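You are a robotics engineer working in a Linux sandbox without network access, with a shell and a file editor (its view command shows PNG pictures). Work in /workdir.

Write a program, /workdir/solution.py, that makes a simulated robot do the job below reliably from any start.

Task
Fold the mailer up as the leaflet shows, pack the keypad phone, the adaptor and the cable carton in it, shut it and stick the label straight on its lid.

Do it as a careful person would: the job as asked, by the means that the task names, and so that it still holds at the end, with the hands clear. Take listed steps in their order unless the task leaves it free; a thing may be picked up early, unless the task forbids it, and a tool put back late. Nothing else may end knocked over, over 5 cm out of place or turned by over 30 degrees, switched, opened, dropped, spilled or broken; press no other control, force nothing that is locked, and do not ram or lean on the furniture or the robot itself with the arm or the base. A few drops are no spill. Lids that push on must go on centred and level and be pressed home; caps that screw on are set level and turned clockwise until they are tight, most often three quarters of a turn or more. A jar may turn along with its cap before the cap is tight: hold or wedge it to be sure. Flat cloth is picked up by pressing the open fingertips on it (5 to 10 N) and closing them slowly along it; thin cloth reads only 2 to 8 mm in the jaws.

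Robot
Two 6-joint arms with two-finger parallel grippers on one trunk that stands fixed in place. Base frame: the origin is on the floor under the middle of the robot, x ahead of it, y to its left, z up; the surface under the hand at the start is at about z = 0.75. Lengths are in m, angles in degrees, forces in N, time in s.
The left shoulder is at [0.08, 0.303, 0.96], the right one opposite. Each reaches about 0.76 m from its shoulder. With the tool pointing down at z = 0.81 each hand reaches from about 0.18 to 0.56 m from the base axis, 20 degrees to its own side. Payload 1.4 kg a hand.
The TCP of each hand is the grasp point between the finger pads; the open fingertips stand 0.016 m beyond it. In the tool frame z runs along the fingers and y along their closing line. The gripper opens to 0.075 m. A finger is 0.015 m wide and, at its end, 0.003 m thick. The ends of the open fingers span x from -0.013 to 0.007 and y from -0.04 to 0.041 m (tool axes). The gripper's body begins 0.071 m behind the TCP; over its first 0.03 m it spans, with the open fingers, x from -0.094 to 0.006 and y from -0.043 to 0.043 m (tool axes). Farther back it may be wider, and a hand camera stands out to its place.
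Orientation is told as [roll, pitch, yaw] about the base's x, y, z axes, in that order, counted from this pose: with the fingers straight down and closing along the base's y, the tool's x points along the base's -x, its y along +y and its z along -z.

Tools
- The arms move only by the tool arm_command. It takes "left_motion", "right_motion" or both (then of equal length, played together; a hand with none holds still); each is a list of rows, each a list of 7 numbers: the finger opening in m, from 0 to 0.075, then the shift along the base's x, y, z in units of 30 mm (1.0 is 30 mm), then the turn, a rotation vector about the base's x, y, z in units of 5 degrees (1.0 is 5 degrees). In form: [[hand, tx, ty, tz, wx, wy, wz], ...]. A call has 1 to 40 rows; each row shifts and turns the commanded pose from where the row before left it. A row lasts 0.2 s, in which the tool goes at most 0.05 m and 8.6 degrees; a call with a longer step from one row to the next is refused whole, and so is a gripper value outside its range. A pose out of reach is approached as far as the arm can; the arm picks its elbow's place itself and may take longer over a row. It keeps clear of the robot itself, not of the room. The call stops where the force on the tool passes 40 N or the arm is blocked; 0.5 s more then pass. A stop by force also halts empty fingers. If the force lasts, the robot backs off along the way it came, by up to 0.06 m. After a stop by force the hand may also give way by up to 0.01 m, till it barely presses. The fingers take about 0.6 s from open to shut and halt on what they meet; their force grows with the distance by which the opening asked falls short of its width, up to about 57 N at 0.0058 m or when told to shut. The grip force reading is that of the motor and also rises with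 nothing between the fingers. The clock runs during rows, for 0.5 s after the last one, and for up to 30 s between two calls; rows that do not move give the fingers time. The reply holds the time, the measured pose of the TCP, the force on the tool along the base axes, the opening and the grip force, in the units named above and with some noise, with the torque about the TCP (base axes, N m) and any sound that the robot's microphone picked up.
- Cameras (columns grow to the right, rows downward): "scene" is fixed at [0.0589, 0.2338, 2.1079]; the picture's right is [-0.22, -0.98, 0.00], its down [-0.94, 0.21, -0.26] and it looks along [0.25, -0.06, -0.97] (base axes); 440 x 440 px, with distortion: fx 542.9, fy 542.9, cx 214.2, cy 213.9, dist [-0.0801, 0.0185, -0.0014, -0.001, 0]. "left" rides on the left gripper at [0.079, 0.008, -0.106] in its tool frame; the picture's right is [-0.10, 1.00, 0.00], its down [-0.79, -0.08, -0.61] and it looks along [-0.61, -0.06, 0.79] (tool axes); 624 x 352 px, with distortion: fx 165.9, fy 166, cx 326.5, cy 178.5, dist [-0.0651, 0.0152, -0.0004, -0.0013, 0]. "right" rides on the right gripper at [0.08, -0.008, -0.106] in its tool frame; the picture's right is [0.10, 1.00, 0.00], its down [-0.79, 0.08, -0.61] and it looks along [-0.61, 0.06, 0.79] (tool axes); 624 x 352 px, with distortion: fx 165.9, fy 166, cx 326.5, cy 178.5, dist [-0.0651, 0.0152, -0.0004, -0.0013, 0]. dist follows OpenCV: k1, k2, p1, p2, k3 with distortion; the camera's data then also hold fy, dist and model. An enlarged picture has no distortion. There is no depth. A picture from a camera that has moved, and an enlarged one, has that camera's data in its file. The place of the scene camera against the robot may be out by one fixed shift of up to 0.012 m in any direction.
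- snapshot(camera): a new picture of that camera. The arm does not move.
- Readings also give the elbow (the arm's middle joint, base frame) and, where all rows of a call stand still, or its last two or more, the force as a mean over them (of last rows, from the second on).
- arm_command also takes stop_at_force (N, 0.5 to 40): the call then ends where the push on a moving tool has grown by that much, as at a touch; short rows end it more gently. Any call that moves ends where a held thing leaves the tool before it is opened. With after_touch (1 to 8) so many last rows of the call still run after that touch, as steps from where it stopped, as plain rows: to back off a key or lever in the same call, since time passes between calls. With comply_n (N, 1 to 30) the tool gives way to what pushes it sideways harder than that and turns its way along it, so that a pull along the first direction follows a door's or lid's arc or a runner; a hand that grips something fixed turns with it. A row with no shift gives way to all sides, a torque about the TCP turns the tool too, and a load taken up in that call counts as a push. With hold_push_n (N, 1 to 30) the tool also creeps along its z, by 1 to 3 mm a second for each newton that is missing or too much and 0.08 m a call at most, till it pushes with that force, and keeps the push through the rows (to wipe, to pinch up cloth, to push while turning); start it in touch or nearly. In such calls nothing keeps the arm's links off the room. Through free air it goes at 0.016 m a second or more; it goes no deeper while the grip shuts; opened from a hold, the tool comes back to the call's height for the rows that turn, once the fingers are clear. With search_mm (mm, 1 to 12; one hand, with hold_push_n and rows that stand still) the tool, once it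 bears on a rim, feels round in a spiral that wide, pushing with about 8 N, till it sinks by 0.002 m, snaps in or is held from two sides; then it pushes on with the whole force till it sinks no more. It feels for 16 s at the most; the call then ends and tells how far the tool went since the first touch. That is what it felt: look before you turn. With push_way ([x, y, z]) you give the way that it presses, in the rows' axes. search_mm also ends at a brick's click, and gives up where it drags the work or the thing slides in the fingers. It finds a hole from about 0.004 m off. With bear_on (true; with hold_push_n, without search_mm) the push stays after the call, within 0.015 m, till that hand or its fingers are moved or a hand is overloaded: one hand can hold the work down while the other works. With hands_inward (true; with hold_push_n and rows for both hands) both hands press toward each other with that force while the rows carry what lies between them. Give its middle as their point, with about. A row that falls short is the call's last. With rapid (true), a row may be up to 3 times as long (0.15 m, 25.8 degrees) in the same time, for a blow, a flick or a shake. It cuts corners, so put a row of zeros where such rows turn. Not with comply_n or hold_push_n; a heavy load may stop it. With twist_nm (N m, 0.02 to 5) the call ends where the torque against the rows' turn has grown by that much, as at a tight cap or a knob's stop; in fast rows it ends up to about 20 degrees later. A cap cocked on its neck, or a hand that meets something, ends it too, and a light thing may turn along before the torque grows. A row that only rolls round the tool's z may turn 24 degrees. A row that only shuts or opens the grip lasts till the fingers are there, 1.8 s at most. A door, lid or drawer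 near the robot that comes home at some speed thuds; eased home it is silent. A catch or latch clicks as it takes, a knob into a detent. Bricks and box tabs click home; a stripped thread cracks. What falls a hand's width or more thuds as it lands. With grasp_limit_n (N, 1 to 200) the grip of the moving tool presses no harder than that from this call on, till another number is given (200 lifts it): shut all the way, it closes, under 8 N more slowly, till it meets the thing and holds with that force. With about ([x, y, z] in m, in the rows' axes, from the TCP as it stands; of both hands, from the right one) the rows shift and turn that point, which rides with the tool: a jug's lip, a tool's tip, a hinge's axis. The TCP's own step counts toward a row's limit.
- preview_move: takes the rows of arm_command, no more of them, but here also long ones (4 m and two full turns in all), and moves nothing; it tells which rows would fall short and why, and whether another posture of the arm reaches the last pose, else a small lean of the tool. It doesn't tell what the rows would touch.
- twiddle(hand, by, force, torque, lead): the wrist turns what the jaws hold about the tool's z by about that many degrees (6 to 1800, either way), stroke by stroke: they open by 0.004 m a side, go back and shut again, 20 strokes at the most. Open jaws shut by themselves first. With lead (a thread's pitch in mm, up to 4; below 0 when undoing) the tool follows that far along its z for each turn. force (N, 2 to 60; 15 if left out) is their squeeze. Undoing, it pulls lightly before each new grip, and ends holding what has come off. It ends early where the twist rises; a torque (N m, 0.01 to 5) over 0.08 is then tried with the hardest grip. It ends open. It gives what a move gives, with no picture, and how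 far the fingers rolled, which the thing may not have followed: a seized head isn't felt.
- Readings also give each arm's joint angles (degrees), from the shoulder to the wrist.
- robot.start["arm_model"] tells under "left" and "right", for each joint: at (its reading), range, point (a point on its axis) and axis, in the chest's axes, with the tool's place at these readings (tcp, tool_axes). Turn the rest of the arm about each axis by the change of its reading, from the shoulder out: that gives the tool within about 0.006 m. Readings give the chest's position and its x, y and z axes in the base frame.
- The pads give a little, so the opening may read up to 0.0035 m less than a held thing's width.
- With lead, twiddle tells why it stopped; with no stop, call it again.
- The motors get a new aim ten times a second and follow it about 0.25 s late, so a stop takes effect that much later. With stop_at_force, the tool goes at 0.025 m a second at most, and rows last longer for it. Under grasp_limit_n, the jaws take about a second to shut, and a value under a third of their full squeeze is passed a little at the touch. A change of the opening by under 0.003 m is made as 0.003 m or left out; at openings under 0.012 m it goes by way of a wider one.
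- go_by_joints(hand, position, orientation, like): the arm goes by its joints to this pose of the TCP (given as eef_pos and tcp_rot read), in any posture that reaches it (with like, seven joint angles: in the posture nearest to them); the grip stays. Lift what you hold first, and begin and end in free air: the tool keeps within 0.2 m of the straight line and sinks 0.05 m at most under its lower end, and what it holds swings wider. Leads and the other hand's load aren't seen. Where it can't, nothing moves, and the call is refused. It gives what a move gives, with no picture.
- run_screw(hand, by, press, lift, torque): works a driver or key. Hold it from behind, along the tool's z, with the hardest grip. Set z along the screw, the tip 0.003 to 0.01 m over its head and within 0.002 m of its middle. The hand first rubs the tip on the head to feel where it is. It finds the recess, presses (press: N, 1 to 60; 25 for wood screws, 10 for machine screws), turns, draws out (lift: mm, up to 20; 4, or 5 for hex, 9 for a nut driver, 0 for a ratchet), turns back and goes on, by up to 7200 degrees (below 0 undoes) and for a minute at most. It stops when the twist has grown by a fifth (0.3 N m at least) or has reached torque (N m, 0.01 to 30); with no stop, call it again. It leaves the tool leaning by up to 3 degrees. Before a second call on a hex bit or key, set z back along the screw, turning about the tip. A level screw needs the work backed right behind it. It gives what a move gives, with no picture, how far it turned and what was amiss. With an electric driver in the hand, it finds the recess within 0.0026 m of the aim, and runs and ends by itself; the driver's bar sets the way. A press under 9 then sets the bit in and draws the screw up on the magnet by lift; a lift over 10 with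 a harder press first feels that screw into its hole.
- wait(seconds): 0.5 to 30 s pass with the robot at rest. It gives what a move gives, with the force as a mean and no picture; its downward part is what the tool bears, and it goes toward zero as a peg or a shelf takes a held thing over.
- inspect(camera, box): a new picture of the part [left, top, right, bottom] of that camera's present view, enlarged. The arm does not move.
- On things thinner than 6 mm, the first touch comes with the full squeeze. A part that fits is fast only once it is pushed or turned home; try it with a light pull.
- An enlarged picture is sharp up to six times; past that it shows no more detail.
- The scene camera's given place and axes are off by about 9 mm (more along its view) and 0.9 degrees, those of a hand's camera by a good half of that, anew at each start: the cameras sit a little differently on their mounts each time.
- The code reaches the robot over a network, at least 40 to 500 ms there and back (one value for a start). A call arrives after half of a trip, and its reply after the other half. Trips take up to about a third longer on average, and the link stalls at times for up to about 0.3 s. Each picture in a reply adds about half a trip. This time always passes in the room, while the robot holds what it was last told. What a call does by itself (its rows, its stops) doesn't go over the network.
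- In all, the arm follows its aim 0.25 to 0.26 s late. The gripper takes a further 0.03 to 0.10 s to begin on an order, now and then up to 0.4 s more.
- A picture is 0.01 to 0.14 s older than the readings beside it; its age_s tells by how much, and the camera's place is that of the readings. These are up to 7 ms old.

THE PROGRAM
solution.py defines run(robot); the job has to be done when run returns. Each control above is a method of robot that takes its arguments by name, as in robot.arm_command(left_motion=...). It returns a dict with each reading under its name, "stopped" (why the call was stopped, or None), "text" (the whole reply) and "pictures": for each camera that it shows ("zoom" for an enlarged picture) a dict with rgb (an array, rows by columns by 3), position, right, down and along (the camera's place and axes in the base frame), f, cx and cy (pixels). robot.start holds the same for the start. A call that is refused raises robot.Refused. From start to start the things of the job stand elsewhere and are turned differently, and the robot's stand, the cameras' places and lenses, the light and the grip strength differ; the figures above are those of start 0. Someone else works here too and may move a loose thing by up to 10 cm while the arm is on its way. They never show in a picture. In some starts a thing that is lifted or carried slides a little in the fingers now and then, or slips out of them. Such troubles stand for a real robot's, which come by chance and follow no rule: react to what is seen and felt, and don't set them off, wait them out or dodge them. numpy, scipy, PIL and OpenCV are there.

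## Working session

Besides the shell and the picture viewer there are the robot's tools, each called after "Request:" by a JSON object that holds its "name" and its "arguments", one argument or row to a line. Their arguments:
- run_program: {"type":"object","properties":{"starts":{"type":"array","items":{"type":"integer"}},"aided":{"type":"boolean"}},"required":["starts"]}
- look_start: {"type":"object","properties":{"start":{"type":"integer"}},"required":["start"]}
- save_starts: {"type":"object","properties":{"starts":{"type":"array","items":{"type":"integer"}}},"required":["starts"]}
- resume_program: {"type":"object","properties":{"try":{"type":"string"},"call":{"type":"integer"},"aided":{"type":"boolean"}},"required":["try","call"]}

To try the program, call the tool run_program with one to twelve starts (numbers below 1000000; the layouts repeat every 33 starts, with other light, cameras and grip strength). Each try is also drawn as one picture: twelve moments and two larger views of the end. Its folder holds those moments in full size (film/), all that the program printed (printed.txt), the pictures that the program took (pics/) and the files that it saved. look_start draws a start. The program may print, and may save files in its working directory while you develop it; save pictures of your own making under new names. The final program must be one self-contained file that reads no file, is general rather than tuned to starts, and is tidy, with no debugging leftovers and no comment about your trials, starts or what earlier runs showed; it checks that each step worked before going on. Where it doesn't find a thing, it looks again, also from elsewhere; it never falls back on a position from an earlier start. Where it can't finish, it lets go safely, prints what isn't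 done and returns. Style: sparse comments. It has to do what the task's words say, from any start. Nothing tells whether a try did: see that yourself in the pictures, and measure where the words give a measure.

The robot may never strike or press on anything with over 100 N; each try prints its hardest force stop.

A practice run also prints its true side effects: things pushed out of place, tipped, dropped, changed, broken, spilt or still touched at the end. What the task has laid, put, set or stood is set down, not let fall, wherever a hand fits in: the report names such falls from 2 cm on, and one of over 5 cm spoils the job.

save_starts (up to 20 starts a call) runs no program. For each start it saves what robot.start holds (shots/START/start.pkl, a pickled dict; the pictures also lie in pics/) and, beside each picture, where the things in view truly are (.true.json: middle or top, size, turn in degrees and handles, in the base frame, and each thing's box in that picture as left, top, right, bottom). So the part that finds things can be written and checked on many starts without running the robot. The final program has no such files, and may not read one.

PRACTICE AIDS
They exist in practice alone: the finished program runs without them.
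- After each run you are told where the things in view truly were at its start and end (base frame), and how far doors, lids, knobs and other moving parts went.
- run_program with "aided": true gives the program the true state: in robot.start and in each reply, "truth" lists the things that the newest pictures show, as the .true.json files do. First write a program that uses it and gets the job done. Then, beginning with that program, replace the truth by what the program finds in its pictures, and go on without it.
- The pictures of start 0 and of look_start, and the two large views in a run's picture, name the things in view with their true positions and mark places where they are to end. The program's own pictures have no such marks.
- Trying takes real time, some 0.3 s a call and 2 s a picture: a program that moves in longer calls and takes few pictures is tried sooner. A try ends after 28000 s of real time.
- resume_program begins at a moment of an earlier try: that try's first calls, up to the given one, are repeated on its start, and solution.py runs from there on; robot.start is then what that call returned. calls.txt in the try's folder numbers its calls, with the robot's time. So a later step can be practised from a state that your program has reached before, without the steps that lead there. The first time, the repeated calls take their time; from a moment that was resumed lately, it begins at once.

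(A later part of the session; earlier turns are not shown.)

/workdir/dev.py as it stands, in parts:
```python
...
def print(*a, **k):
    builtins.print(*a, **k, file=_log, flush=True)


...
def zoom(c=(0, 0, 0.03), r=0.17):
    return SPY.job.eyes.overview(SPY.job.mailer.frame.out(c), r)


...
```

Request:
{"name": "run_program", "arguments": {
  "starts": [22,119,101,108,127,131],
  "aided": true
}}

```text
start 22: the program ran to its end; ended at 283 s after 149 calls; force stops 0; side effects: none; picture: runs/080_start22/film.png
truly, at the start (base frame, m): mailer middle [0.383, -0.005, 0.751], turned -96.0 degrees; keypad phone middle [0.407, 0.303, 0.758], turned 165.0 degrees; mailer inside top [0.387, -0.005, 0.753], turned -96.0 degrees; adaptor middle [0.557, 0.204, 0.761], turned -84.0 degrees; cable carton middle [0.68, 0.129, 0.759], turned 166.0 degrees; label middle [0.544, -0.313, 0.825], turned -106.0 degrees; mailer right front ear middle [0.287, -0.111, 0.751], turned to -0.0 degrees (shut 90.0, open 0.0); mailer right outer wall middle [0.369, -0.132, 0.751], turned to -0.0 degrees (shut 90.0, open 0.0); mailer right wall top middle [0.365, -0.166, 0.751], turned to 0.0 degrees (shut 90.0, open 0.0); mailer front wall middle [0.299, 0.005, 0.751], turned to -0.0 degrees (shut 90.0, open 0.0); mailer right inner wall middle [0.361, -0.2, 0.751], turned to 0.0 degrees (shut 90.0, open 0.0); mailer right back ear middle [0.454, -0.13, 0.751], turned to 0.0 degrees (shut 90.0, open 0.0); mailer back wall middle [0.468, -0.014, 0.751], turned to -0.0 degrees (shut 90.0, open 0.0); mailer left front ear middle [0.313, 0.12, 0.751], turned to -0.0 degrees (shut 90.0, open 0.0); mailer left wall top middle [0.401, 0.157, 0.751], turned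 to 0.0 degrees (shut 90.0, open 0.0); mailer left inner wall middle [0.405, 0.191, 0.751], turned to 0.0 degrees (shut 90.0, open 0.0)
truly, at the end (base frame, m): mailer middle [0.389, -0.03, 0.752], turned -84.0 degrees; keypad phone middle [0.407, 0.303, 0.758], turned 165.0 degrees; mailer inside top [0.393, -0.03, 0.753], turned -84.0 degrees; adaptor middle [0.557, 0.204, 0.761], turned -84.0 degrees; cable carton middle [0.68, 0.129, 0.759], turned 166.0 degrees; label middle [0.544, -0.313, 0.825], turned -106.0 degrees; blue lead middle [0.403, 0.513, 0.752]; green lead middle [0.403, 0.401, 0.752]; blue plug middle [0.51, 0.537, 0.754], turned -90.0 degrees; yellow plug middle [0.514, 0.599, 0.755], turned -90.0 degrees; blue plug middle [0.511, 0.489, 0.755], turned -90.0 degrees; green plug middle [0.512, 0.425, 0.756], turned -90.0 degrees; mailer right inner wall middle [0.41, -0.226, 0.752], turned to 0.7 degrees (shut 90.0, open 0.0); green plug middle [0.512, 0.377, 0.756], turned -90.0 degrees; mailer right wall top middle [0.406, -0.192, 0.752], turned to -0.6 degrees (shut 90.0, open 0.0); mailer right front ear middle [0.318, -0.155, 0.752], turned to 0.1 degrees (shut 90.0, open 0.0)
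truly, parts that move: mailer right front ear turns from 90 (shut) to 0 (open) degrees: -0 at the start, -0 to 0.1 on the way, 0.1 at the end; mailer right outer wall turns from 90 (shut) to 0 (open) degrees: -0 at the start, -0 to 0.1 on the way, -0 at the end; mailer right wall top turns from 90 (shut) to 0 (open) degrees: 0 at the start, -0.6 to 0 on the way, -0.6 at the end; mailer front wall turns from 90 (shut) to 0 (open) degrees: -0 at the start, -0 to 0.4 on the way, 0.1 at the end; mailer right inner wall turns from 90 (shut) to 0 (open) degrees: 0 at the start, 0 to 0.7 on the way, 0.7 at the end; mailer right back ear turns from 90 (shut) to 0 (open) degrees: 0 at the start, 0 to 0.1 on the way, 0.1 at the end; mailer back wall turns from 90 (shut) to 0 (open) degrees: -0 at the start, -0 to 0.1 on the way, -0 at the end; mailer left front ear turns from 90 (shut) to 0 (open) degrees: -0 at the start, -0 to 0.1 on the way, 0.1 at the end
bad after fold_ends

start 119: the program ran to its end; ended at 33 s after 21 calls; force stops 0; side effects: none; picture: runs/080_start119/film.png
truly, at the start (base frame, m): mailer middle [0.461, 0.042, 0.751], turned -98.0 degrees; keypad phone middle [0.453, 0.373, 0.758], turned -63.0 degrees; mailer inside top [0.465, 0.041, 0.753], turned -98.0 degrees; adaptor middle [0.601, 0.234, 0.761], turned -79.0 degrees; cable carton middle [0.655, 0.341, 0.759], turned -84.0 degrees; label middle [0.602, -0.214, 0.825], turned -70.0 degrees; mailer left front ear middle [0.393, 0.168, 0.751], turned to -0.0 degrees (shut 90.0, open 0.0); mailer left inner wall middle [0.487, 0.236, 0.751], turned to 0.0 degrees (shut 90.0, open 0.0); mailer left wall top middle [0.483, 0.202, 0.751], turned to 0.0 degrees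 (shut 90.0, open 0.0); mailer left outer wall middle [0.478, 0.168, 0.751], turned to -0.0 degrees (shut 90.0, open 0.0); green lead middle [0.453, 0.501, 0.752]; mailer front wall middle [0.377, 0.053, 0.751], turned to 0.0 degrees (shut 90.0, open 0.0); mailer left back ear middle [0.56, 0.145, 0.751], turned to 0.0 degrees (shut 90.0, open 0.0); green plug middle [0.562, 0.477, 0.756], turned -90.0 degrees; mailer right inner wall middle [0.435, -0.153, 0.751], turned to 0.0 degrees (shut 90.0, open 0.0); green plug middle [0.562, 0.525, 0.756], turned -90.0 degrees
truly, at the end (base frame, m): mailer middle [0.461, 0.042, 0.751], turned -98.0 degrees; keypad phone middle [0.453, 0.373, 0.758], turned -63.0 degrees; mailer inside top [0.465, 0.041, 0.753], turned -98.0 degrees; adaptor middle [0.601, 0.234, 0.761], turned -79.0 degrees; cable carton middle [0.655, 0.341, 0.759], turned -84.0 degrees; label middle [0.602, -0.214, 0.825], turned -70.0 degrees; green lead middle [0.453, 0.501, 0.752]; blue lead middle [0.453, 0.613, 0.752]; green plug middle [0.562, 0.525, 0.756], turned -90.0 degrees; blue plug middle [0.561, 0.589, 0.755], turned -90.0 degrees; green plug middle [0.562, 0.477, 0.756], turned -90.0 degrees; blue plug middle [0.56, 0.637, 0.754], turned -90.0 degrees; yellow plug middle [0.564, 0.699, 0.755], turned -90.0 degrees; mailer right inner wall middle [0.435, -0.153, 0.751], turned to 0.0 degrees (shut 90.0, open 0.0)
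truly, parts that move: mailer left front ear turns from 90 (shut) to 0 (open) degrees: -0 at the start, -0 to -0 on the way, -0 at the end; mailer left inner wall turns from 90 (shut) to 0 (open) degrees: 0 at the start, 0 to 0 on the way, 0 at the end; mailer left wall top turns from 90 (shut) to 0 (open) degrees: 0 at the start, 0 to 0 on the way, 0 at the end; mailer left outer wall turns from 90 (shut) to 0 (open) degrees: -0 at the start, -0 to -0 on the way, -0 at the end; mailer front wall turns from 90 (shut) to 0 (open) degrees: 0 at the start, 0 to 0 on the way, 0 at the end; mailer left back ear turns from 90 (shut) to 0 (open) degrees: 0 at the start, 0 to 0 on the way, 0 at the end; mailer right inner wall turns from 90 (shut) to 0 (open) degrees: 0 at the start, 0 to 0 on the way, 0 at the end; mailer back wall turns from 90 (shut) to 0 (open) degrees: -0 at the start, -0 to -0 on the way, -0 at the end
exception in survey

start 101: the program ran to its end; ended at 222 s after 95 calls; force stops 2, the hardest at 40 N; side effects: none; picture: runs/080_start101/film.png
truly, at the start (base frame, m): mailer middle [0.483, -0.068, 0.751], turned 148.0 degrees; keypad phone middle [0.381, 0.135, 0.758], turned 111.0 degrees; mailer inside top [0.481, -0.072, 0.753], turned 148.0 degrees; adaptor middle [0.494, 0.232, 0.761], turned 131.0 degrees; cable carton middle [0.721, 0.096, 0.759], turned -59.0 degrees; label middle [0.469, -0.414, 0.825], turned -79.0 degrees; mailer lid middle [0.392, -0.212, 0.751], turned to -0.0 degrees (shut 90.0, open 0.0); mailer right lid wing middle [0.301, -0.154, 0.751], turned to 0.0 degrees (shut 90.0, open 0.0); mailer tuck flap middle [0.35, -0.279, 0.751], turned to -0.0 degrees (shut 90.0, open 0.0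); mailer right inner wall middle [0.316, 0.037, 0.751], turned to 0.0 degrees (shut 90.0, open 0.0); mailer back wall middle [0.437, -0.141, 0.751], turned to -0.0 degrees (shut 90.0, open 0.0); mailer right back ear middle [0.34, -0.077, 0.751], turned to 0.0 degrees (shut 90.0, open 0.0); mailer right wall top middle [0.345, 0.018, 0.751], turned to 0.0 degrees (shut 90.0, open 0.0); mailer right front ear middle [0.429, 0.065, 0.751], turned to -0.0 degrees (shut 90.0, open 0.0); mailer right outer wall middle [0.375, 0.0, 0.751], turned to -0.0 degrees (shut 90.0, open 0.0); mailer left lid wing middle [0.483, -0.269, 0.751], turned to 0.0 degrees (shut 90.0, open 0.0)
truly, at the end (base frame, m): mailer middle [0.392, -0.042, 0.752], turned -141.0 degrees; keypad phone middle [0.612, 0.205, 0.758], turned 74.0 degrees; mailer inside top [0.395, -0.045, 0.753], turned -141.0 degrees; adaptor middle [0.494, 0.232, 0.761], turned 131.0 degrees; cable carton middle [0.721, 0.096, 0.759], turned -59.0 degrees; label middle [0.469, -0.414, 0.825], turned -79.0 degrees; blue lead middle [0.403, 0.463, 0.752]; label feeder middle [0.519, -0.405, 0.787], turned -79.0 degrees; green lead middle [0.403, 0.351, 0.752]; yellow plug middle [0.514, 0.549, 0.755], turned -90.0 degrees; blue plug middle [0.51, 0.487, 0.754], turned -90.0 degrees; mailer right lid wing middle [0.416, -0.241, 0.752], turned to 0.2 degrees (shut 90.0, open 0.0); blue plug middle [0.511, 0.439, 0.755], turned -90.0 degrees; mailer right inner wall middle [0.24, -0.166, 0.752], turned to -0.0 degrees (shut 90.0, open 0.0); mailer right back ear middle [0.355, -0.181, 0.752], turned to 0.3 degrees (shut 90.0, open 0.0); green plug middle [0.512, 0.375, 0.756], turned -90.0 degrees
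truly, parts that move: mailer lid turns from 90 (shut) to 0 (open) degrees: -0 at the start, -0 to -0 on the way, -0 at the end; mailer right lid wing turns from 90 (shut) to 0 (open) degrees: 0 at the start, 0 to 0.2 on the way, 0.2 at the end; mailer tuck flap turns from 90 (shut) to 0 (open) degrees: -0 at the start, -0 to -0 on the way, 0 at the end; mailer right inner wall turns from 90 (shut) to 0 (open) degrees: 0 at the start, 0 to 0 on the way, -0 at the end; mailer back wall turns from 90 (shut) to 0 (open) degrees: -0 at the start, -0 to 0.1 on the way, 0 at the end; mailer right back ear turns from 90 (shut) to 0 (open) degrees: 0 at the start, 0 to 0.3 on the way, 0.3 at the end; mailer right wall top turns from 90 (shut) to 0 (open) degrees: 0 at the start, 0 to 0 on the way, -0 at the end; mailer right front ear turns from 90 (shut) to 0 (open) degrees: -0 at the start, -0 to 0.4 on the way, 0.4 at the end
exception in place_blank

start 108: the program ran to its end; ended at 216 s after 104 calls; force stops 0; side effects: none; picture: runs/080_start108/film.png
truly, at the start (base frame, m): mailer middle [0.355, 0.006, 0.751], turned -107.0 degrees; keypad phone middle [0.426, 0.337, 0.758], turned -146.0 degrees; mailer inside top [0.359, 0.005, 0.753], turned -107.0 degrees; adaptor middle [0.557, 0.267, 0.761], turned -132.0 degrees; cable carton middle [0.535, 0.173, 0.759], turned 105.0 degrees; label middle [0.388, -0.309, 0.825], turned -83.0 degrees; mailer right front ear middle [0.241, -0.08, 0.751], turned to -0.0 degrees (shut 90.0, open 0.0); mailer right outer wall middle [0.318, -0.116, 0.751], turned to -0.0 degrees (shut 90.0, open 0.0); mailer front wall middle [0.274, 0.031, 0.751], turned to 0.0 degrees (shut 90.0, open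 0.0); mailer right wall top middle [0.308, -0.149, 0.751], turned to 0.0 degrees (shut 90.0, open 0.0); mailer right inner wall middle [0.298, -0.182, 0.751], turned to 0.0 degrees (shut 90.0, open 0.0); mailer right back ear middle [0.402, -0.13, 0.751], turned to 0.0 degrees (shut 90.0, open 0.0); mailer back wall middle [0.437, -0.019, 0.751], turned to -0.0 degrees (shut 90.0, open 0.0); mailer left front ear middle [0.309, 0.142, 0.751], turned to -0.0 degrees (shut 90.0, open 0.0); mailer left inner wall middle [0.413, 0.194, 0.751], turned to 0.0 degrees (shut 90.0, open 0.0); mailer left wall top middle [0.403, 0.161, 0.751], turned to 0.0 degrees (shut 90.0, open 0.0)
truly, at the end (base frame, m): mailer middle [0.393, 0.035, 0.752], turned -91.0 degrees; keypad phone middle [0.485, 0.36, 0.758], turned -120.0 degrees; mailer inside top [0.397, 0.035, 0.753], turned -91.0 degrees; adaptor middle [0.557, 0.267, 0.761], turned -132.0 degrees; cable carton middle [0.642, 0.294, 0.759], turned 90.0 degrees; label middle [0.388, -0.309, 0.825], turned -83.0 degrees; blue lead middle [0.353, 0.563, 0.752]; green lead middle [0.353, 0.451, 0.752]; label feeder middle [0.439, -0.303, 0.787], turned -83.0 degrees; blue plug middle [0.461, 0.539, 0.755], turned -90.0 degrees; green plug middle [0.462, 0.475, 0.756], turned -90.0 degrees; green plug middle [0.462, 0.427, 0.756], turned -90.0 degrees; mailer right inner wall middle [0.39, -0.161, 0.752], turned to -0.0 degrees (shut 90.0, open 0.0); mailer left inner wall middle [0.395, 0.232, 0.752], turned to -0.0 degrees (shut 90.0, open 0.0); mailer right wall top middle [0.391, -0.127, 0.752], turned to -0.0 degrees (shut 90.0, open 0.0)
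truly, parts that move: mailer right front ear turns from 90 (shut) to 0 (open) degrees: -0 at the start, -0 to -0 on the way, 0 at the end; mailer right outer wall turns from 90 (shut) to 0 (open) degrees: -0 at the start, -0 to -0 on the way, 0 at the end; mailer front wall turns from 90 (shut) to 0 (open) degrees: 0 at the start, 0 to 0.1 on the way, 0.1 at the end; mailer right wall top turns from 90 (shut) to 0 (open) degrees: 0 at the start, 0 to 0 on the way, -0 at the end; mailer right inner wall turns from 90 (shut) to 0 (open) degrees: 0 at the start, 0 to 0 on the way, -0 at the end; mailer right back ear turns from 90 (shut) to 0 (open) degrees: 0 at the start, 0 to 0 on the way, 0 at the end; mailer back wall turns from 90 (shut) to 0 (open) degrees: -0 at the start, -0 to -0 on the way, 0 at the end; mailer left front ear turns from 90 (shut) to 0 (open) degrees: -0 at the start, -0 to -0 on the way, 0 at the end
exception in place_blank

start 127: the program ran to its end; ended at 297 s after 162 calls; force stops 0; side effects: none; picture: runs/080_start127/film.png
truly, at the start (base frame, m): mailer middle [0.466, 0.089, 0.751], turned -100.0 degrees; keypad phone middle [0.377, 0.296, 0.758], turned 161.0 degrees; mailer inside top [0.47, 0.088, 0.753], turned -100.0 degrees; adaptor middle [0.508, 0.393, 0.761], turned -114.0 degrees; cable carton middle [0.63, 0.278, 0.759], turned 123.0 degrees; label middle [0.536, -0.263, 0.825], turned -58.0 degrees; mailer left front ear middle [0.404, 0.218, 0.751], turned to -0.0 degrees (shut 90.0, open 0.0); mailer right front ear middle [0.363, -0.011, 0.751], turned to -0.0 degrees (shut 90.0, open 0.0); mailer front wall middle [0.383, 0.104, 0.751], turned to 0.0 degrees (shut 90.0, open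 0.0); mailer left outer wall middle [0.489, 0.215, 0.751], turned to -0.0 degrees (shut 90.0, open 0.0); mailer left wall top middle [0.495, 0.249, 0.751], turned to 0.0 degrees (shut 90.0, open 0.0); mailer right outer wall middle [0.444, -0.036, 0.751], turned to -0.0 degrees (shut 90.0, open 0.0); mailer right wall top middle [0.438, -0.071, 0.751], turned to 0.0 degrees (shut 90.0, open 0.0); mailer right inner wall middle [0.432, -0.104, 0.751], turned to 0.0 degrees (shut 90.0, open 0.0); mailer left inner wall middle [0.501, 0.283, 0.751], turned to 0.0 degrees (shut 90.0, open 0.0); mailer left back ear middle [0.57, 0.189, 0.751], turned to 0.0 degrees (shut 90.0, open 0.0)
truly, at the end (base frame, m): mailer middle [0.419, 0.044, 0.752], turned -84.0 degrees; keypad phone middle [0.4, 0.378, 0.758], turned 89.0 degrees; mailer inside top [0.423, 0.044, 0.753], turned -84.0 degrees; adaptor middle [0.508, 0.393, 0.761], turned -114.0 degrees; cable carton middle [0.63, 0.278, 0.759], turned 123.0 degrees; label middle [0.536, -0.263, 0.825], turned -58.0 degrees; green lead middle [0.453, 0.501, 0.752]; blue lead middle [0.453, 0.613, 0.752]; green plug middle [0.562, 0.525, 0.756], turned -90.0 degrees; blue plug middle [0.561, 0.589, 0.755], turned -90.0 degrees; green plug middle [0.562, 0.477, 0.756], turned -90.0 degrees; blue plug middle [0.56, 0.637, 0.754], turned -90.0 degrees; mailer left inner wall middle [0.399, 0.239, 0.752], turned to -0.0 degrees (shut 90.0, open 0.0); yellow plug middle [0.564, 0.699, 0.755], turned -90.0 degrees; mailer right inner wall middle [0.44, -0.152, 0.752], turned to 0.8 degrees (shut 90.0, open 0.0); mailer left wall top middle [0.403, 0.205, 0.752], turned to -0.0 degrees (shut 90.0, open 0.0)
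truly, parts that move: mailer left front ear turns from 90 (shut) to 0 (open) degrees: -0 at the start, -0 to 0.1 on the way, 0.1 at the end; mailer right front ear turns from 90 (shut) to 0 (open) degrees: -0 at the start, -0 to 0.3 on the way, 0.3 at the end; mailer front wall turns from 90 (shut) to 0 (open) degrees: 0 at the start, -2.2 to 1.5 on the way, 0.1 at the end; mailer left outer wall turns from 90 (shut) to 0 (open) degrees: -0 at the start, -0 to 0.5 on the way, 0.1 at the end; mailer left wall top turns from 90 (shut) to 0 (open) degrees: 0 at the start, 0 to 0 on the way, -0 at the end; mailer right outer wall turns from 90 (shut) to 0 (open) degrees: -0 at the start, -0.1 to 0.2 on the way, 0 at the end; mailer right wall top turns from 90 (shut) to 0 (open) degrees: 0 at the start, -0.5 to 0 on the way, -0.5 at the end; mailer right inner wall turns from 90 (shut) to 0 (open) degrees: 0 at the start, 0 to 0.8 on the way, 0.8 at the end
bad after fold_ends

start 131: the program ran to its end; ended at 282 s after 144 calls; force stops 0; side effects: none; picture: runs/080_start131/film.png
truly, at the start (base frame, m): mailer middle [0.434, 0.085, 0.751], turned -79.0 degrees; keypad phone middle [0.374, 0.376, 0.758], turned 110.0 degrees; mailer inside top [0.438, 0.086, 0.753], turned -79.0 degrees; adaptor middle [0.508, 0.472, 0.761], turned -110.0 degrees; cable carton middle [0.573, 0.357, 0.759], turned 13.0 degrees; label middle [0.558, -0.219, 0.825], turned -51.0 degrees; mailer right front ear middle [0.374, -0.045, 0.751], turned to -0.0 degrees (shut 90.0, open 0.0); mailer front wall middle [0.351, 0.068, 0.751], turned to 0.0 degrees (shut 90.0, open 0.0); mailer right outer wall middle [0.459, -0.04, 0.751], turned to -0.0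 degrees (shut 90.0, open 0.0); mailer right wall top middle [0.466, -0.074, 0.751], turned to 0.0 degrees (shut 90.0, open 0.0); mailer right inner wall middle [0.472, -0.108, 0.751], turned to 0.0 degrees (shut 90.0, open 0.0); mailer left front ear middle [0.329, 0.183, 0.751], turned to -0.0 degrees (shut 90.0, open 0.0); green lead middle [0.403, 0.551, 0.752]; mailer right back ear middle [0.539, -0.013, 0.751], turned to 0.0 degrees (shut 90.0, open 0.0); mailer left outer wall middle [0.409, 0.21, 0.751], turned to -0.0 degrees (shut 90.0, open 0.0); mailer back wall middle [0.518, 0.102, 0.751], turned to -0.0 degrees (shut 90.0, open 0.0)
truly, at the end (base frame, m): mailer middle [0.389, 0.055, 0.752], turned -87.0 degrees; keypad phone middle [0.374, 0.376, 0.758], turned 110.0 degrees; mailer inside top [0.393, 0.055, 0.753], turned -87.0 degrees; adaptor middle [0.508, 0.472, 0.761], turned -110.0 degrees; cable carton middle [0.573, 0.357, 0.759], turned 13.0 degrees; label middle [0.558, -0.219, 0.825], turned -51.0 degrees; green lead middle [0.403, 0.551, 0.752]; blue lead middle [0.403, 0.663, 0.752]; green plug middle [0.512, 0.575, 0.756], turned -90.0 degrees; green plug middle [0.512, 0.527, 0.756], turned -90.0 degrees; blue plug middle [0.511, 0.639, 0.755], turned -90.0 degrees; blue plug middle [0.51, 0.687, 0.754], turned -90.0 degrees; mailer left inner wall middle [0.38, 0.251, 0.752], turned to -0.0 degrees (shut 90.0, open 0.0); yellow plug middle [0.514, 0.749, 0.755], turned -90.0 degrees; mailer right inner wall middle [0.398, -0.142, 0.752], turned to 0.7 degrees (shut 90.0, open 0.0); mailer left wall top middle [0.381, 0.217, 0.752], turned to 0.0 degrees (shut 90.0, open 0.0)
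truly, parts that move: mailer right front ear turns from 90 (shut) to 0 (open) degrees: -0 at the start, -0 to 0.3 on the way, 0.3 at the end; mailer front wall turns from 90 (shut) to 0 (open) degrees: 0 at the start, 0 to 0.4 on the way, 0.2 at the end; mailer right outer wall turns from 90 (shut) to 0 (open) degrees: -0 at the start, -0 to 0.1 on the way, -0 at the end; mailer right wall top turns from 90 (shut) to 0 (open) degrees: 0 at the start, -0.7 to 0 on the way, -0.7 at the end; mailer right inner wall turns from 90 (shut) to 0 (open) degrees: 0 at the start, 0 to 0.8 on the way, 0.7 at the end; mailer left front ear turns from 90 (shut) to 0 (open) degrees: -0 at the start, -0 to -0 on the way, 0 at the end; mailer right back ear turns from 90 (shut) to 0 (open) degrees: 0 at the start, 0 to 0.1 on the way, 0.1 at the end; mailer left outer wall turns from 90 (shut) to 0 (open) degrees: -0 at the start, -0 to 0.2 on the way, 0.1 at the end
bad after fold_ends
```

```bash
cd /workdir; for s in 22 127 131; do echo "== $s"; grep -v "^[0-9]* \(drag\|pick\|set_down\|withdraw\)" runs/080_start$s/log.txt | sed '/crack_bac/,$d' | cut -c1-170; done; for s in 119 101 108; do echo "== $s"; grep  "^   \.\|STOP\|>>" runs/080_start$s/log.txt | cut -c1-150 | tail -22; tail -4 runs/080_start$s/log.txt; done
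```

```text
== 22
   .find_blank (0.381 -0.002 -6) [ 2 -3  1] -0 t0
   .calibrate [0.2 0.2 0.1 0.1 0.1] (0.374 -0.002 -6) [ 9 -2  1] -0 t0
   .find_blank (0.375 -0.002 -6) [ 8 -2  1] -0 t0
   .find_label (0.538 -0.308 -16) [ 7 -3 75] -0 t0
   .spot keypad phone (0.396 0.304 76) [  2 -11   8] -1 t0
   .spot adaptor (0.537 0.208 6) [19 -6 11] 0 t0
   .spot cable carton (0.671 0.135 76) [ -3 -10   9] 0 t0
#### survey call 21 t=0 real 89
21 #### m[9 -2 1] -0 
== ckpt survey call 21
   .plan 3.7 (0.375 -0.030 10) (0.410 -0.030 0) (0.410 -0.030 0) (0.410 -0.030 0) (0.410 -0.030 0) (0.390 0.060 5) [] edge 0.273
#### make_room call 21 t=0 real 93
21 #### m[9 -2 1] -0 
== ckpt make_room call 21
   .find_blank (0.375 -0.002 -6) [ 8 -2  1] -0 t0
   .find_blank (0.376 -0.024 4) [ 8 -3  2] -1 t0
   .find_blank (0.376 -0.027 5) [ 8 -3  2] -0 t0
   .find_blank (0.376 -0.028 6) [ 8 -4  2] -0 t0
   .find_blank (0.377 -0.029 7) [ 8 -4  1] -0 t0
   .calibrate [0.1 0.1 0.1 0.2 0.3 1.2 0.7 0.6 0.5 0.2 0.1 0.2 0.7 0.5 2.2 0.1 0.4 0.3 1. ] (0.375 -0.029 7) [10 -4  1] 0 t0
   .find_blank (0.376 -0.029 7) [ 9 -4  1] 0 t0
#### place_blank call 86 t=0 real 344
86 #### m[10 -4 1] 0 
== ckpt place_blank call 86
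87 pry_front+8 L[-84 75 41] F[-1 3 1] w75 m[10 -4 1] 0 
88 follow+5 L[-84 77 9] F[0 1 1] w75 m[10 -4 1] 0 
89 follow+5 L[-83 78 7] F[-1 2 0] w75 m[10 -4 1] 0 
90 follow+5 L[-80 75 9] F[-1 2 0] w75 m[10 -4 1] 0 
91 pry_front+10 L[-84 76 -2] F[-2 -3 20] w75 m[10 -4 1] 0 
92 pry_front+12 L[-82 76 -2] F[-4 0 22] w72 m[10 -4 1] -1 
93 pry_front+12 L[-82 76 -2] F[-4 0 21] w71 g14 m[10 -4 1] -1 
94 pry_front+16 L[-75 76 17] F[-1 2 17] w62 m[12 -4 2] -1 
95 pry_front+18 L[-77 76 21] F[-2 2 1] w62 m[12 -4 2] -1 
96 pry_front+20 L[-84 78 26] F[2 -2 0] w75 m[13 -4 2] -1 
97 pry_front+21 L[-81 76 79] F[2 -3 0] w75 m[13 -4 2] -1 
   .pry_front False
== 127
   .find_blank (0.456 0.084 -11) [8 7 1] 1 t0
   .calibrate [0.  0.2 0.3 0.3 0.3] (0.465 0.089 -11) [1 0 1] 1 t0
   .find_blank (0.465 0.089 -11) [1 0 1] 1 t0
   .find_label (0.532 -0.264 31) [ 4 -2 75] 1 t0
   .spot keypad phone (0.380 0.300 252) [ 5 -2  8] -1 t0
   .spot adaptor (0.500 0.399 -28) [10 -2 11] 4 t0
   .spot cable carton (0.632 0.278 34) [-1  2  9] -1 t0
#### survey call 21 t=0 real 71
21 #### m[1 0 1] 1 
== ckpt survey call 21
   .plan 4.5 (0.395 0.050 0) (0.395 0.050 0) (0.395 0.050 0) (0.395 0.050 0) (0.395 0.050 0) (0.395 0.070 5) ['keypad phone'] edge 0.333
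   .spot keypad phone (0.379 0.299 72) [-3  1  8] -1 t0
   .spot keypad phone (0.374 0.307 252) [9 6 8] -1 t0
26 follow+5 L[-126 192 35] F[0 0 1] w72 m[1 0 1] 1 
   .pick True keypad phone (0, 27) w47
31 follow+5 L[-121 273 50] F[1 -1 1] w47 g20 m[1 0 1] 1 
32 follow+5 L[-119 273 48] F[0 1 -1] w47 g20 m[1 0 1] 1 
33 follow+5 L[-119 274 49] F[-1 0 -2] w47 g20 m[1 0 1] 1 
   .set_down True keypad phone (0.400 0.380 0) [ 0 -2  8] -1 t0
#### make_room call 38 t=65 real 148
38 #### m[1 0 1] 1 
== ckpt make_room call 38
   .find_blank (0.465 0.089 -11) [1 0 1] 1 t0
   .find_blank (0.412 0.057 -3) [ 2 -1  2] 0 t0
   .find_blank (0.404 0.054 -2) [ 2 -1  2] 1 t0
   .find_blank (0.401 0.052 -1) [ 1 -1  1] 0 t0
   .calibrate [0.  0.1 0.3 0.3 0.2 0.2 1.  0.1 0.4 0.3 0.5 0.3 0.9 1.9 1.5 0.3 0.7 0.4 0.3] (0.397 0.051 -1) [5 0 1] 0 t0
   .find_blank (0.397 0.052 -1) [ 5 -1  1] 0 t0
#### place_blank call 98 t=0 real 327
98 #### m[5 0 1] 0 
== ckpt place_blank call 98
99 pry_front+8 L[-80 74 42] F[-2 2 0] w75 m[5 0 1] 0 
100 follow+5 L[-80 74 8] F[0 0 1] w75 m[5 0 1] 0 
101 pry_front+10 L[-84 76 0] F[-3 -1 25] w75 m[5 0 1] 0 
102 pry_front+12 L[-84 76 0] F[-1 0 24] w72 m[5 0 1] 0 
103 pry_front+12 L[-82 76 1] F[-3 -1 22] w71 g8 m[5 0 1] 0 
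104 pry_front+16 L[-76 75 18] F[-1 -1 19] w62 m[7 0 2] 0 
105 pry_front+18 L[-77 76 23] F[2 -2 -1] w62 m[7 0 2] 0 
106 pry_front+20 L[-82 78 28] F[1 -1 0] w75 m[8 0 2] 0 
107 pry_front+21 L[-79 76 81] F[3 0 -1] w75 m[8 0 2] 0 
   .pry_front False
== 131
   .find_blank (0.448 0.084 11) [-13   3   1] -0 t0
   .calibrate [0.1 0.1 0.2 0.2 0.2] (0.442 0.082 11) [-7  5  1] 0 t0
   .find_blank (0.442 0.082 11) [-7  5  1] 0 t0
   .find_label (0.564 -0.223 39) [-2  7 75] 0 t0
   .spot keypad phone (0.384 0.373 20) [-9  6  8] 0 t0
   .spot adaptor (0.511 0.472 -22) [-2 -1 11] 2 t0
   .spot cable carton (0.583 0.352 -78) [-7 -8  9] 1 t0
#### survey call 21 t=0 real 76
21 #### m[-7 5 1] 0 
== ckpt survey call 21
   .plan 2.8 (0.390 0.050 0) (0.390 0.050 0) (0.390 0.050 0) (0.405 0.100 0) (0.400 0.060 5) (0.400 0.060 5) [] edge 0.288
#### make_room call 21 t=0 real 80
21 #### m[-7 5 1] 0 
== ckpt make_room call 21
   .find_blank (0.442 0.082 11) [-7  5  1] 0 t0
   .find_blank (0.408 0.058 6) [-8  4  2] 0 t0
   .find_blank (0.397 0.053 4) [-7  4  1] 1 t0
   .find_blank (0.393 0.050 3) [-8  4  1] 0 t0
   .calibrate [0.2 0.1 0.3 0.1 0.3 0.4 0.7 0.2 0.2 0.4 0.1 0.2 0.7 0.8 1.7 0.2 0.5 0.7 0.9] (0.390 0.051 3) [-5  4  1] 0 t0
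   .find_blank (0.390 0.050 3) [-5  4  1] 0 t0
#### place_blank call 81 t=0 real 300
81 #### m[-5 4 1] 0 
== ckpt place_blank call 81
82 pry_front+8 L[-78 74 41] F[-2 1 0] w75 m[-5 4 1] 0 
83 follow+5 L[-80 75 10] F[0 0 1] w75 m[-5 4 1] 0 
84 pry_front+10 L[-83 76 2] F[-2 -1 23] w75 m[-5 4 1] 0 
85 pry_front+12 L[-81 77 1] F[-2 0 24] w72 m[-5 4 1] 0 
86 pry_front+12 L[-80 77 1] F[-3 0 24] w71 g15 m[-5 4 1] 0 
87 pry_front+16 L[-75 75 19] F[-3 1 18] w62 m[-3 3 2] 0 
88 pry_front+18 L[-76 76 22] F[0 0 2] w62 m[-3 3 2] 0 
89 pry_front+20 L[-81 77 27] F[2 -2 0] w75 m[-2 3 2] 0 
90 pry_front+21 L[-77 74 82] F[3 -1 -1] w75 m[-2 3 2] 0 
   .pry_front False
== 119
   .find_blank (0.489 0.046 -8) [-27  -8   1] -0 t0
   .calibrate [0.  0.3 0.1 0.2 0.1] (0.462 0.044 -7) [-1 -2  1] -1 t0
   .find_blank (0.463 0.043 -7) [-2 -2  1] -1 t0
   .find_label (0.605 -0.211 20) [-4 -2 75] -0 t0
   .spot keypad phone (0.453 0.374 28) [-1 -1  8] -1 t0
   .spot adaptor (0.592 0.235 12) [ 9 -2 11] -1 t0
   .spot cable carton None None
   .spot cable carton None None
  File "solution.py", line 1470, in locate
    raise Trouble(f"the {thing.name} is not to be seen")
<run_path>.Trouble: the cable carton is not to be seen

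== 101
   .spot adaptor (0.503 0.244 222) [14  3 11] -1 t0
   .spot cable carton (0.723 0.100 30) [-3 -3  9] 1 t0
   .plan 6.0 (0.385 -0.010 15) (0.400 0.000 5) (0.400 0.000 5) (0.405 0.060 5) (0.405 0.060 5) (0.405 0.060 5) ['keypad phone'] edge 0.283
   .spot keypad phone (0.381 0.139 22) [-1 -3  8] -1 t0
   .spot keypad phone (0.395 0.159 202) [ 7 -6  8] 0 t0
   .pick False keypad phone (0, 27) w72
   .spot keypad phone (0.392 0.192 24) [-2 -3  8] -1 t0
   .spot keypad phone (0.402 0.197 204) [13  4  8] -1 t0
   .pick True keypad phone (0, 27) w47
   .set_down True keypad phone (0.620 0.210 -15) [-6 -7  8] -1 t0
   .find_blank (0.484 -0.064 -122) [4 1 1] 0 t0
   .find_blank (0.450 -0.033 -108) [ 4 -1  2] -0 t0
   .find_blank (0.435 -0.038 -100) [ 4 -1  2] -0 t0
   .find_blank (0.423 -0.047 -90) [ 4 -2  2] 0 t0
  [63] STOP stopped in row 15 (left hand): the force on the tool passed its limit 
   .find_blank (0.421 -0.046 -89) [ 4 -1  2] 0 t0
  [68] STOP stopped in row 15 (left hand): the force on the tool passed its limit 
   .find_blank (0.420 -0.045 -88) [ 4 -2  2] -1 t0
   .find_blank (0.416 -0.042 -82) [ 3 -3  2] 0 t0
   .find_blank (0.418 -0.039 -80) [ 4 -2  2] -1 t0
   .find_blank (0.402 -0.042 -65) [ 2 -3  2] -0 t0
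   .find_blank (0.399 -0.047 -60) [ 2 -3  1] -0 t0
  File "solution.py", line 1753, in place_blank
    raise Trouble("the blank could not be slid into place")
<run_path>.Trouble: the blank could not be slid into place

== 108
   .spot keypad phone (0.439 0.343 -56) [ -2 -13   8] 0 t0
   .spot adaptor (0.562 0.279 -44) [  4 -12  11] 2 t0
   .spot cable carton (0.547 0.178 14) [-12  -2   9] 1 t0
   .plan 9.5 (0.405 0.040 5) (0.405 0.080 5) (0.405 0.080 5) (0.405 0.160 5) (0.400 0.060 5) (0.400 0.060 5) ['keypad phone', 'cable carton'] edge 0.2
   .spot keypad phone (0.439 0.343 -56) [ -2 -13   8] 0 t0
   .spot keypad phone (0.442 0.331 124) [14  9  8] 0 t0
   .pick True keypad phone (0, 27) w47
   .set_down True keypad phone (0.500 0.360 -30) [-13  -8   8] 0 t0
   .spot cable carton (0.548 0.178 14) [-14  -1   9] 1 t0
   .spot cable carton (0.539 0.178 14) [-4 -4  9] 1 t0
   .pick True cable carton (0, 27) w41
   .set_down True cable carton (0.650 0.300 0) [-8 -6  9] 0 t0
   .find_blank (0.366 0.011 -17) [-9 -8  1] 0 t0
   .find_blank (0.398 0.038 -8) [-10  -6   2] 0 t0
   .find_blank (0.400 0.039 -5) [-10  -6   2] 0 t0
   .find_blank (0.403 0.039 -3) [-11  -6   1] 0 t0
   .find_blank (0.402 0.039 -3) [-11  -6   1] 0 t0
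   .find_blank (0.403 0.040 -2) [-11  -5   1] 0 t0
   .find_blank (0.404 0.040 -2) [-11  -5   1] 1 t0
   .find_blank (0.404 0.040 -2) [-12  -5   1] 1 t0
   .find_blank (0.404 0.040 -1) [-11  -5   2] 0 t0
   .find_blank (0.404 0.040 -1) [-11  -5   1] 0 t0
  File "solution.py", line 1753, in place_blank
    raise Trouble("the blank could not be slid into place")
<run_path>.Trouble: the blank could not be slid into place
```

```bash
cd /workdir && head -16 runs/040_start22/printed.txt | cut -c1-150; echo; head -30 runs/039_start22/printed.txt | cut -c1-150; diff <(sed -n '/def pry_front/,/return held/p' runs/040_start22/solution.py) <(sed -n '/def pry_front/,/return held/p' src/e_fold.py); diff <(sed -n '/^class Arm/,/^PARK/p' runs/040_start22/solution.py | sed '/^class View/,$d') <(sed -n '/^class Arm/,$p' src/a_core.py) | head -80; grep -n "drag" runs/080_start108/log.txt | cut -c1-150 | head -8;  grep -n "drag" runs/080_start101/log.txt | cut -c1-150 | head -14
```

```text
64 pry_front+8 L[-78 74 39] F[-2 2 0] w75 m[11 -3 2] -0 
65 follow+4 L[-81 75 7] F[0 -1 1] w75 m[11 -3 2] -0 
66 follow+4 L[-81 75 8] F[0 0 -1] w75 m[11 -3 2] -0 
67 pry_front+10 L[-86 76 -1] F[1 -1 22] w75 m[10 -3 1] -0 
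68 pry_front+12 L[-86 76 -1] F[0 0 22] w73 g5 m[10 -3 1] -0 
69 pry_front+12 L[-83 77 -1] F[-3 -1 22] w70 g8 m[9 -3 1] -0 
70 pry_front+12 L[-84 77 -1] F[-2 -1 22] w67 g9 m[10 -3 2] -0 
71 pry_front+12 L[-85 77 0] F[-3 -1 23] w64 g9 m[11 -4 2] -0 
72 pry_front+16 L[-77 77 17] F[-2 0 16] w58 g13 m[12 -4 1] -1 fw=32
73 pry_front+18 L[-75 75 20] F[-1 0 0] w56 m[12 -4 1] -1 fw=11
74 pry_front+20 L[-81 74 25] F[3 -1 0] w75 m[15 -5 2] -1 fw=11
75 pry_front+21 L[-80 76 78] F[4 -2 0] w75 m[15 -5 2] -1 fw=11
True
== ckpt pried call 75
76 crack_bac+2 R[-118 -55 57] F[-1 -1 1] w28 m[15 -5 2] -1 fw=11
77 hold+2 L[89 69 78] F[-1 0 0] w0 g43 m[15 -5 2] -1 fw=11

64 run+5 L[-79 74 29] F[-1 1 0] w75 m[11 -3 2] -0 
65 follow+4 L[-81 74 6] F[0 0 1] w75 m[11 -3 2] -0 
66 follow+4 L[-84 78 8] F[0 1 -1] w75 m[11 -3 2] -0 
67 follow+4 L[-80 74 9] F[-1 1 -1] w75 m[11 -3 2] -0 
68 run+7 L[-82 74 2] F[2 -1 10] w75 m[11 -3 2] -0 
69 run+8 L[-86 75 -2] F[4 -2 22] w74 m[11 -3 2] -0 
70 run+10 L[-84 75 -1] F[-1 -1 22] w75 m[11 -3 1] -0 
71 run+10 L[-83 76 -1] F[-2 -1 22] w70 g11 m[10 -3 1] -0 
72 run+10 L[-83 76 0] F[-3 -1 20] w69 g20 m[10 -3 1] -0 
73 run+12 L[-83 76 -1] F[-2 -1 21] w69 g19 m[10 -3 2] -0 
74 run+13 L[-81 76 10] F[-2 0 12] w67 g9 m[10 -3 1] -0 fw=18
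75 run+14 L[-75 75 18] F[-1 -1 14] w66 m[9 -3 2] -0 fw=8
76 run+15 L[-73 74 25] F[-1 1 0] w66 m[9 -3 2] -0 fw=8
77 run+16 L[-74 75 28] F[-1 0 -1] w75 m[9 -3 2] -0 fw=8
78 run+18 L[-78 75 56] F[3 -2 0] w75 m[9 -3 2] -0 fw=8
== ckpt pried call 78
12c12
<         for w in OPEN - notch * np.arange(1, 5):
---
>         for w in OPEN - notch * np.arange(1, 4):
14c14
<             if self.squeeze("left") > 13:
---
>             if self.squeeze("left") > 7.5 and w < 0.07:
19c19,20
<         self.limits = np.radians(model["range"])[self.JOINTS]
---
>         self.limits = np.radians(model["range"])[self.JOINTS] + (0.04, -0.04)
>         self.limits[2, 0] = 0.6
51,52c52,54
<     def inverse(self, pose, q):
<         """Joint angles for a pose, and how far they miss it."""
---
>     def inverse(self, pose, q, weight=0.2):
>         """Joint angles for a pose, and how far they miss it; out of reach, the place goes before the turn."""
>         low, high = self.limits.T
55c57
<             e = np.r_[pose.p - p, 0.2 * logm(pose.R @ R.T)]
---
>             e = np.r_[pose.p - p, weight * logm(pose.R @ R.T)]
58,63c60,68
<             J[3:] *= 0.2
<             step = J.T @ np.linalg.solve(J @ J.T + 1e-5 * np.eye(6), e)
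<             q = q + step / max(1.0, abs(step).max() / 0.4)
<             q = np.clip(q, self.limits[:, 0] + 0.04, self.limits[:, 1] - 0.04)
<             q[2] = max(q[2], 0.6)
<         return q, np.linalg.norm(e)
---
>             J[3:] *= weight
>             for _ in range(2):
>                 step = J.T @ np.linalg.solve(J @ J.T + 1e-5 * np.eye(6), e)
>                 J[:, (q <= low) & (step < 0) | (q >= high) & (step > 0)] = 0
>             q = np.clip(q + step / max(1.0, abs(step).max() / 0.4), low, high)
>             if abs(step).max() < 1e-3:
>                 break
>         miss = np.linalg.norm(e)
>         return (self.inverse(pose, q, 0.03)[0] if miss > 0.002 and weight > 0.1 else q), miss
140a146,149
>     @property
>     def slipped(self):
>         return "left the tool" in (self.reply.get("stopped") or "")
> 
165c174
<     def follow(self, hand, poses, step=0.01, most=4.0, within=0.002):
---
>     def follow(self, hand, poses, step=0.01, most=4.0, within=0.002, gate=1.0):
168,174c177,187
<         for k, pose in enumerate(poses + poses[-1:] * 3):
<             if not self.move(step, **{hand: pose}):
<                 return False
<             if k >= len(poses) - 1 and np.linalg.norm(arm.lag) < within:
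<                 return True
<             arm.lean_in(most)
<         return np.linalg.norm(arm.lag) < 3 * within
---
>         for pose in poses:
>             for _ in range(4):
>                 if not self.move(step, **{hand: pose}) and not self.slipped:
>                     return False
>                 lag = np.linalg.norm(arm.lag)
>                 if pose is poses[-1] and lag < within:
>                     return True
>                 arm.lean_in(most)
>                 if pose is not poses[-1] and lag < gate:
>                     break
>         return lag < 3 * within
181,182d193
< 
< 
51:56 drag+20 L[-8 81 84] F[-4 1 0] w0 R[10 -80 83] F[-2 -1 0] w0 m[-9 -8 1] 0 
52:57 drag+21 L[-9 111 25] F[0 0 -1] w0 R[61 -31 23] F[-1 -2 0] w0 m[13 28 2] 9 
53:58 drag+22 L[-9 111 106] F[-1 1 -2] w0 R[63 -28 105] F[1 1 -2] w0 m[13 28 2] 9 
55:61 drag+20 L[-20 81 83] F[-2 1 0] w0 R[-13 -82 87] F[-2 -2 0] w0 m[-10 -6 2] 0 
56:62 drag+21 L[-24 79 26] F[0 0 -2] w0 R[8 -74 25] F[0 0 -2] w0 m[-8 -6 2] 3 
57:63 drag+22 L[-24 80 108] F[-1 -1 -1] w0 R[9 -75 109] F[1 0 -1] w0 m[-8 -6 2] 3 
59:66 drag+20 L[-15 80 87] F[-3 1 0] w0 R[-15 -78 84] F[-2 -2 0] w0 m[-10 -6 2] 0 
60:67 drag+21 L[-23 80 26] F[0 1 -2] w0 R[3 -79 25] F[0 0 -1] w0 m[-8 -6 1] 2 
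41:47 drag+20 L[-97 -13 85] F[1 -6 0] w0 R[63 16 87] F[1 -1 0] w0 m[4 1 1] 0 
42:48 drag+21 L[-62 -143 25] F[1 -3 -1] w0 R[38 -13 22] F[-1 0 -1] w0 m[-5 -46 2] 14 
43:49 drag+22 L[-61 -142 106] F[0 -1 -1] w0 R[37 -11 106] F[1 -1 -2] w0 m[-5 -46 2] 14 
45:52 drag+20 L[-111 2 87] F[0 -3 0] w0 R[50 -1 88] F[2 -3 0] w0 m[4 -1 2] -0 
46:53 drag+21 L[-82 -94 25] F[-1 0 -2] w0 R[53 -1 24] F[0 0 -2] w0 m[14 -12 2] 8 
47:54 drag+22 L[-82 -94 106] F[0 -1 -1] w0 R[51 0 106] F[0 0 -1] w0 m[14 -12 2] 8 
49:57 drag+20 L[-110 13 87] F[-1 -5 -1] w0 R[48 -9 88] F[1 -2 -1] w0 m[4 -1 2] -0 
50:58 drag+21 L[-89 -86 23] F[-1 0 -1] w0 R[58 -10 25] F[0 0 -1] w0 m[15 -12 2] 10 
51:59 drag+22 L[-86 -88 104] F[-1 -1 -2] w0 R[58 -9 105] F[0 1 -1] w0 m[15 -12 2] 10 
53:62 drag+20 L[-105 34 84] F[-3 -4 0] w0 R[43 -34 90] F[2 -3 -1] w0 m[4 -2 2] 0 
55:63 drag+21 L[-109 1 3] F[1 0 2] w0 R[42 -33 12] F[-1 -1 0] w0 m[3 -3 2] 1 
56:64 drag+22 L[-113 0 85] F[-1 0 -1] w0 R[43 -33 93] F[0 -1 -2] w0 m[3 -3 2] 1 
58:67 drag+20 L[-104 33 87] F[-2 -4 0] w0 R[45 -34 83] F[2 -4 -1] w0 m[4 -1 2] 0 
60:68 drag+21 L[-109 -4 4] F[-1 -1 1] w0 R[45 -35 11] F[-1 1 0] w0 m[3 -3 2] 0 
```

```bash
cd /workdir && sed -n 60,70p runs/080_start101/calls.txt | cut -c1-400; ls runs/080_start101/ runs/080_start101/pics | head -30; ls runs/080_start119/pics | tail -5
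```

```text
60 116.6 s arm_command
61 116.7 s inspect
62 122.1 s arm_command
63 125.6 s arm_command
64 126.6 s arm_command
65 130.1 s arm_command
66 130.2 s inspect
67 135.6 s arm_command
68 139.1 s arm_command
69 140.1 s arm_command
70 143.6 s arm_command
runs/080_start101/:
calls.txt
ck_make_room.pkl
ck_survey.pkl
film
film.png
log.txt
pics
printed.txt
solution.py

runs/080_start101/pics:
000_left.json
000_left.png
000_right.json
000_right.png
000_scene.json
000_scene.png
002_zoom.json
002_zoom.png
003_zoom.json
003_zoom.png
006_left.json
006_left.png
008_left.json
008_left.png
013_right.json
013_right.png
016_right.json
016_right.png
023_zoom.png
024_zoom.json
024_zoom.png
025_zoom.json
025_zoom.png
```

```bash
cd /workdir && ls runs/080_start119/pics/*.png | tail -3; python3 - <<'P'
import cv2,numpy as np
a=cv2.imread('/workdir/runs/080_start119/pics/020_zoom.png') 
import glob
fs=sorted(glob.glob('/workdir/runs/080_start119/pics/*zoom.png'))[-2]
a=cv2.imread(fs); print(fs,a.shape); cv2.imwrite('/workdir/view/a.png',a)
P
```

```text
runs/080_start119/pics/023_zoom.png
runs/080_start119/pics/024_zoom.png
runs/080_start119/pics/025_zoom.png
/workdir/runs/080_start119/pics/024_zoom.png (440, 440, 3)
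```

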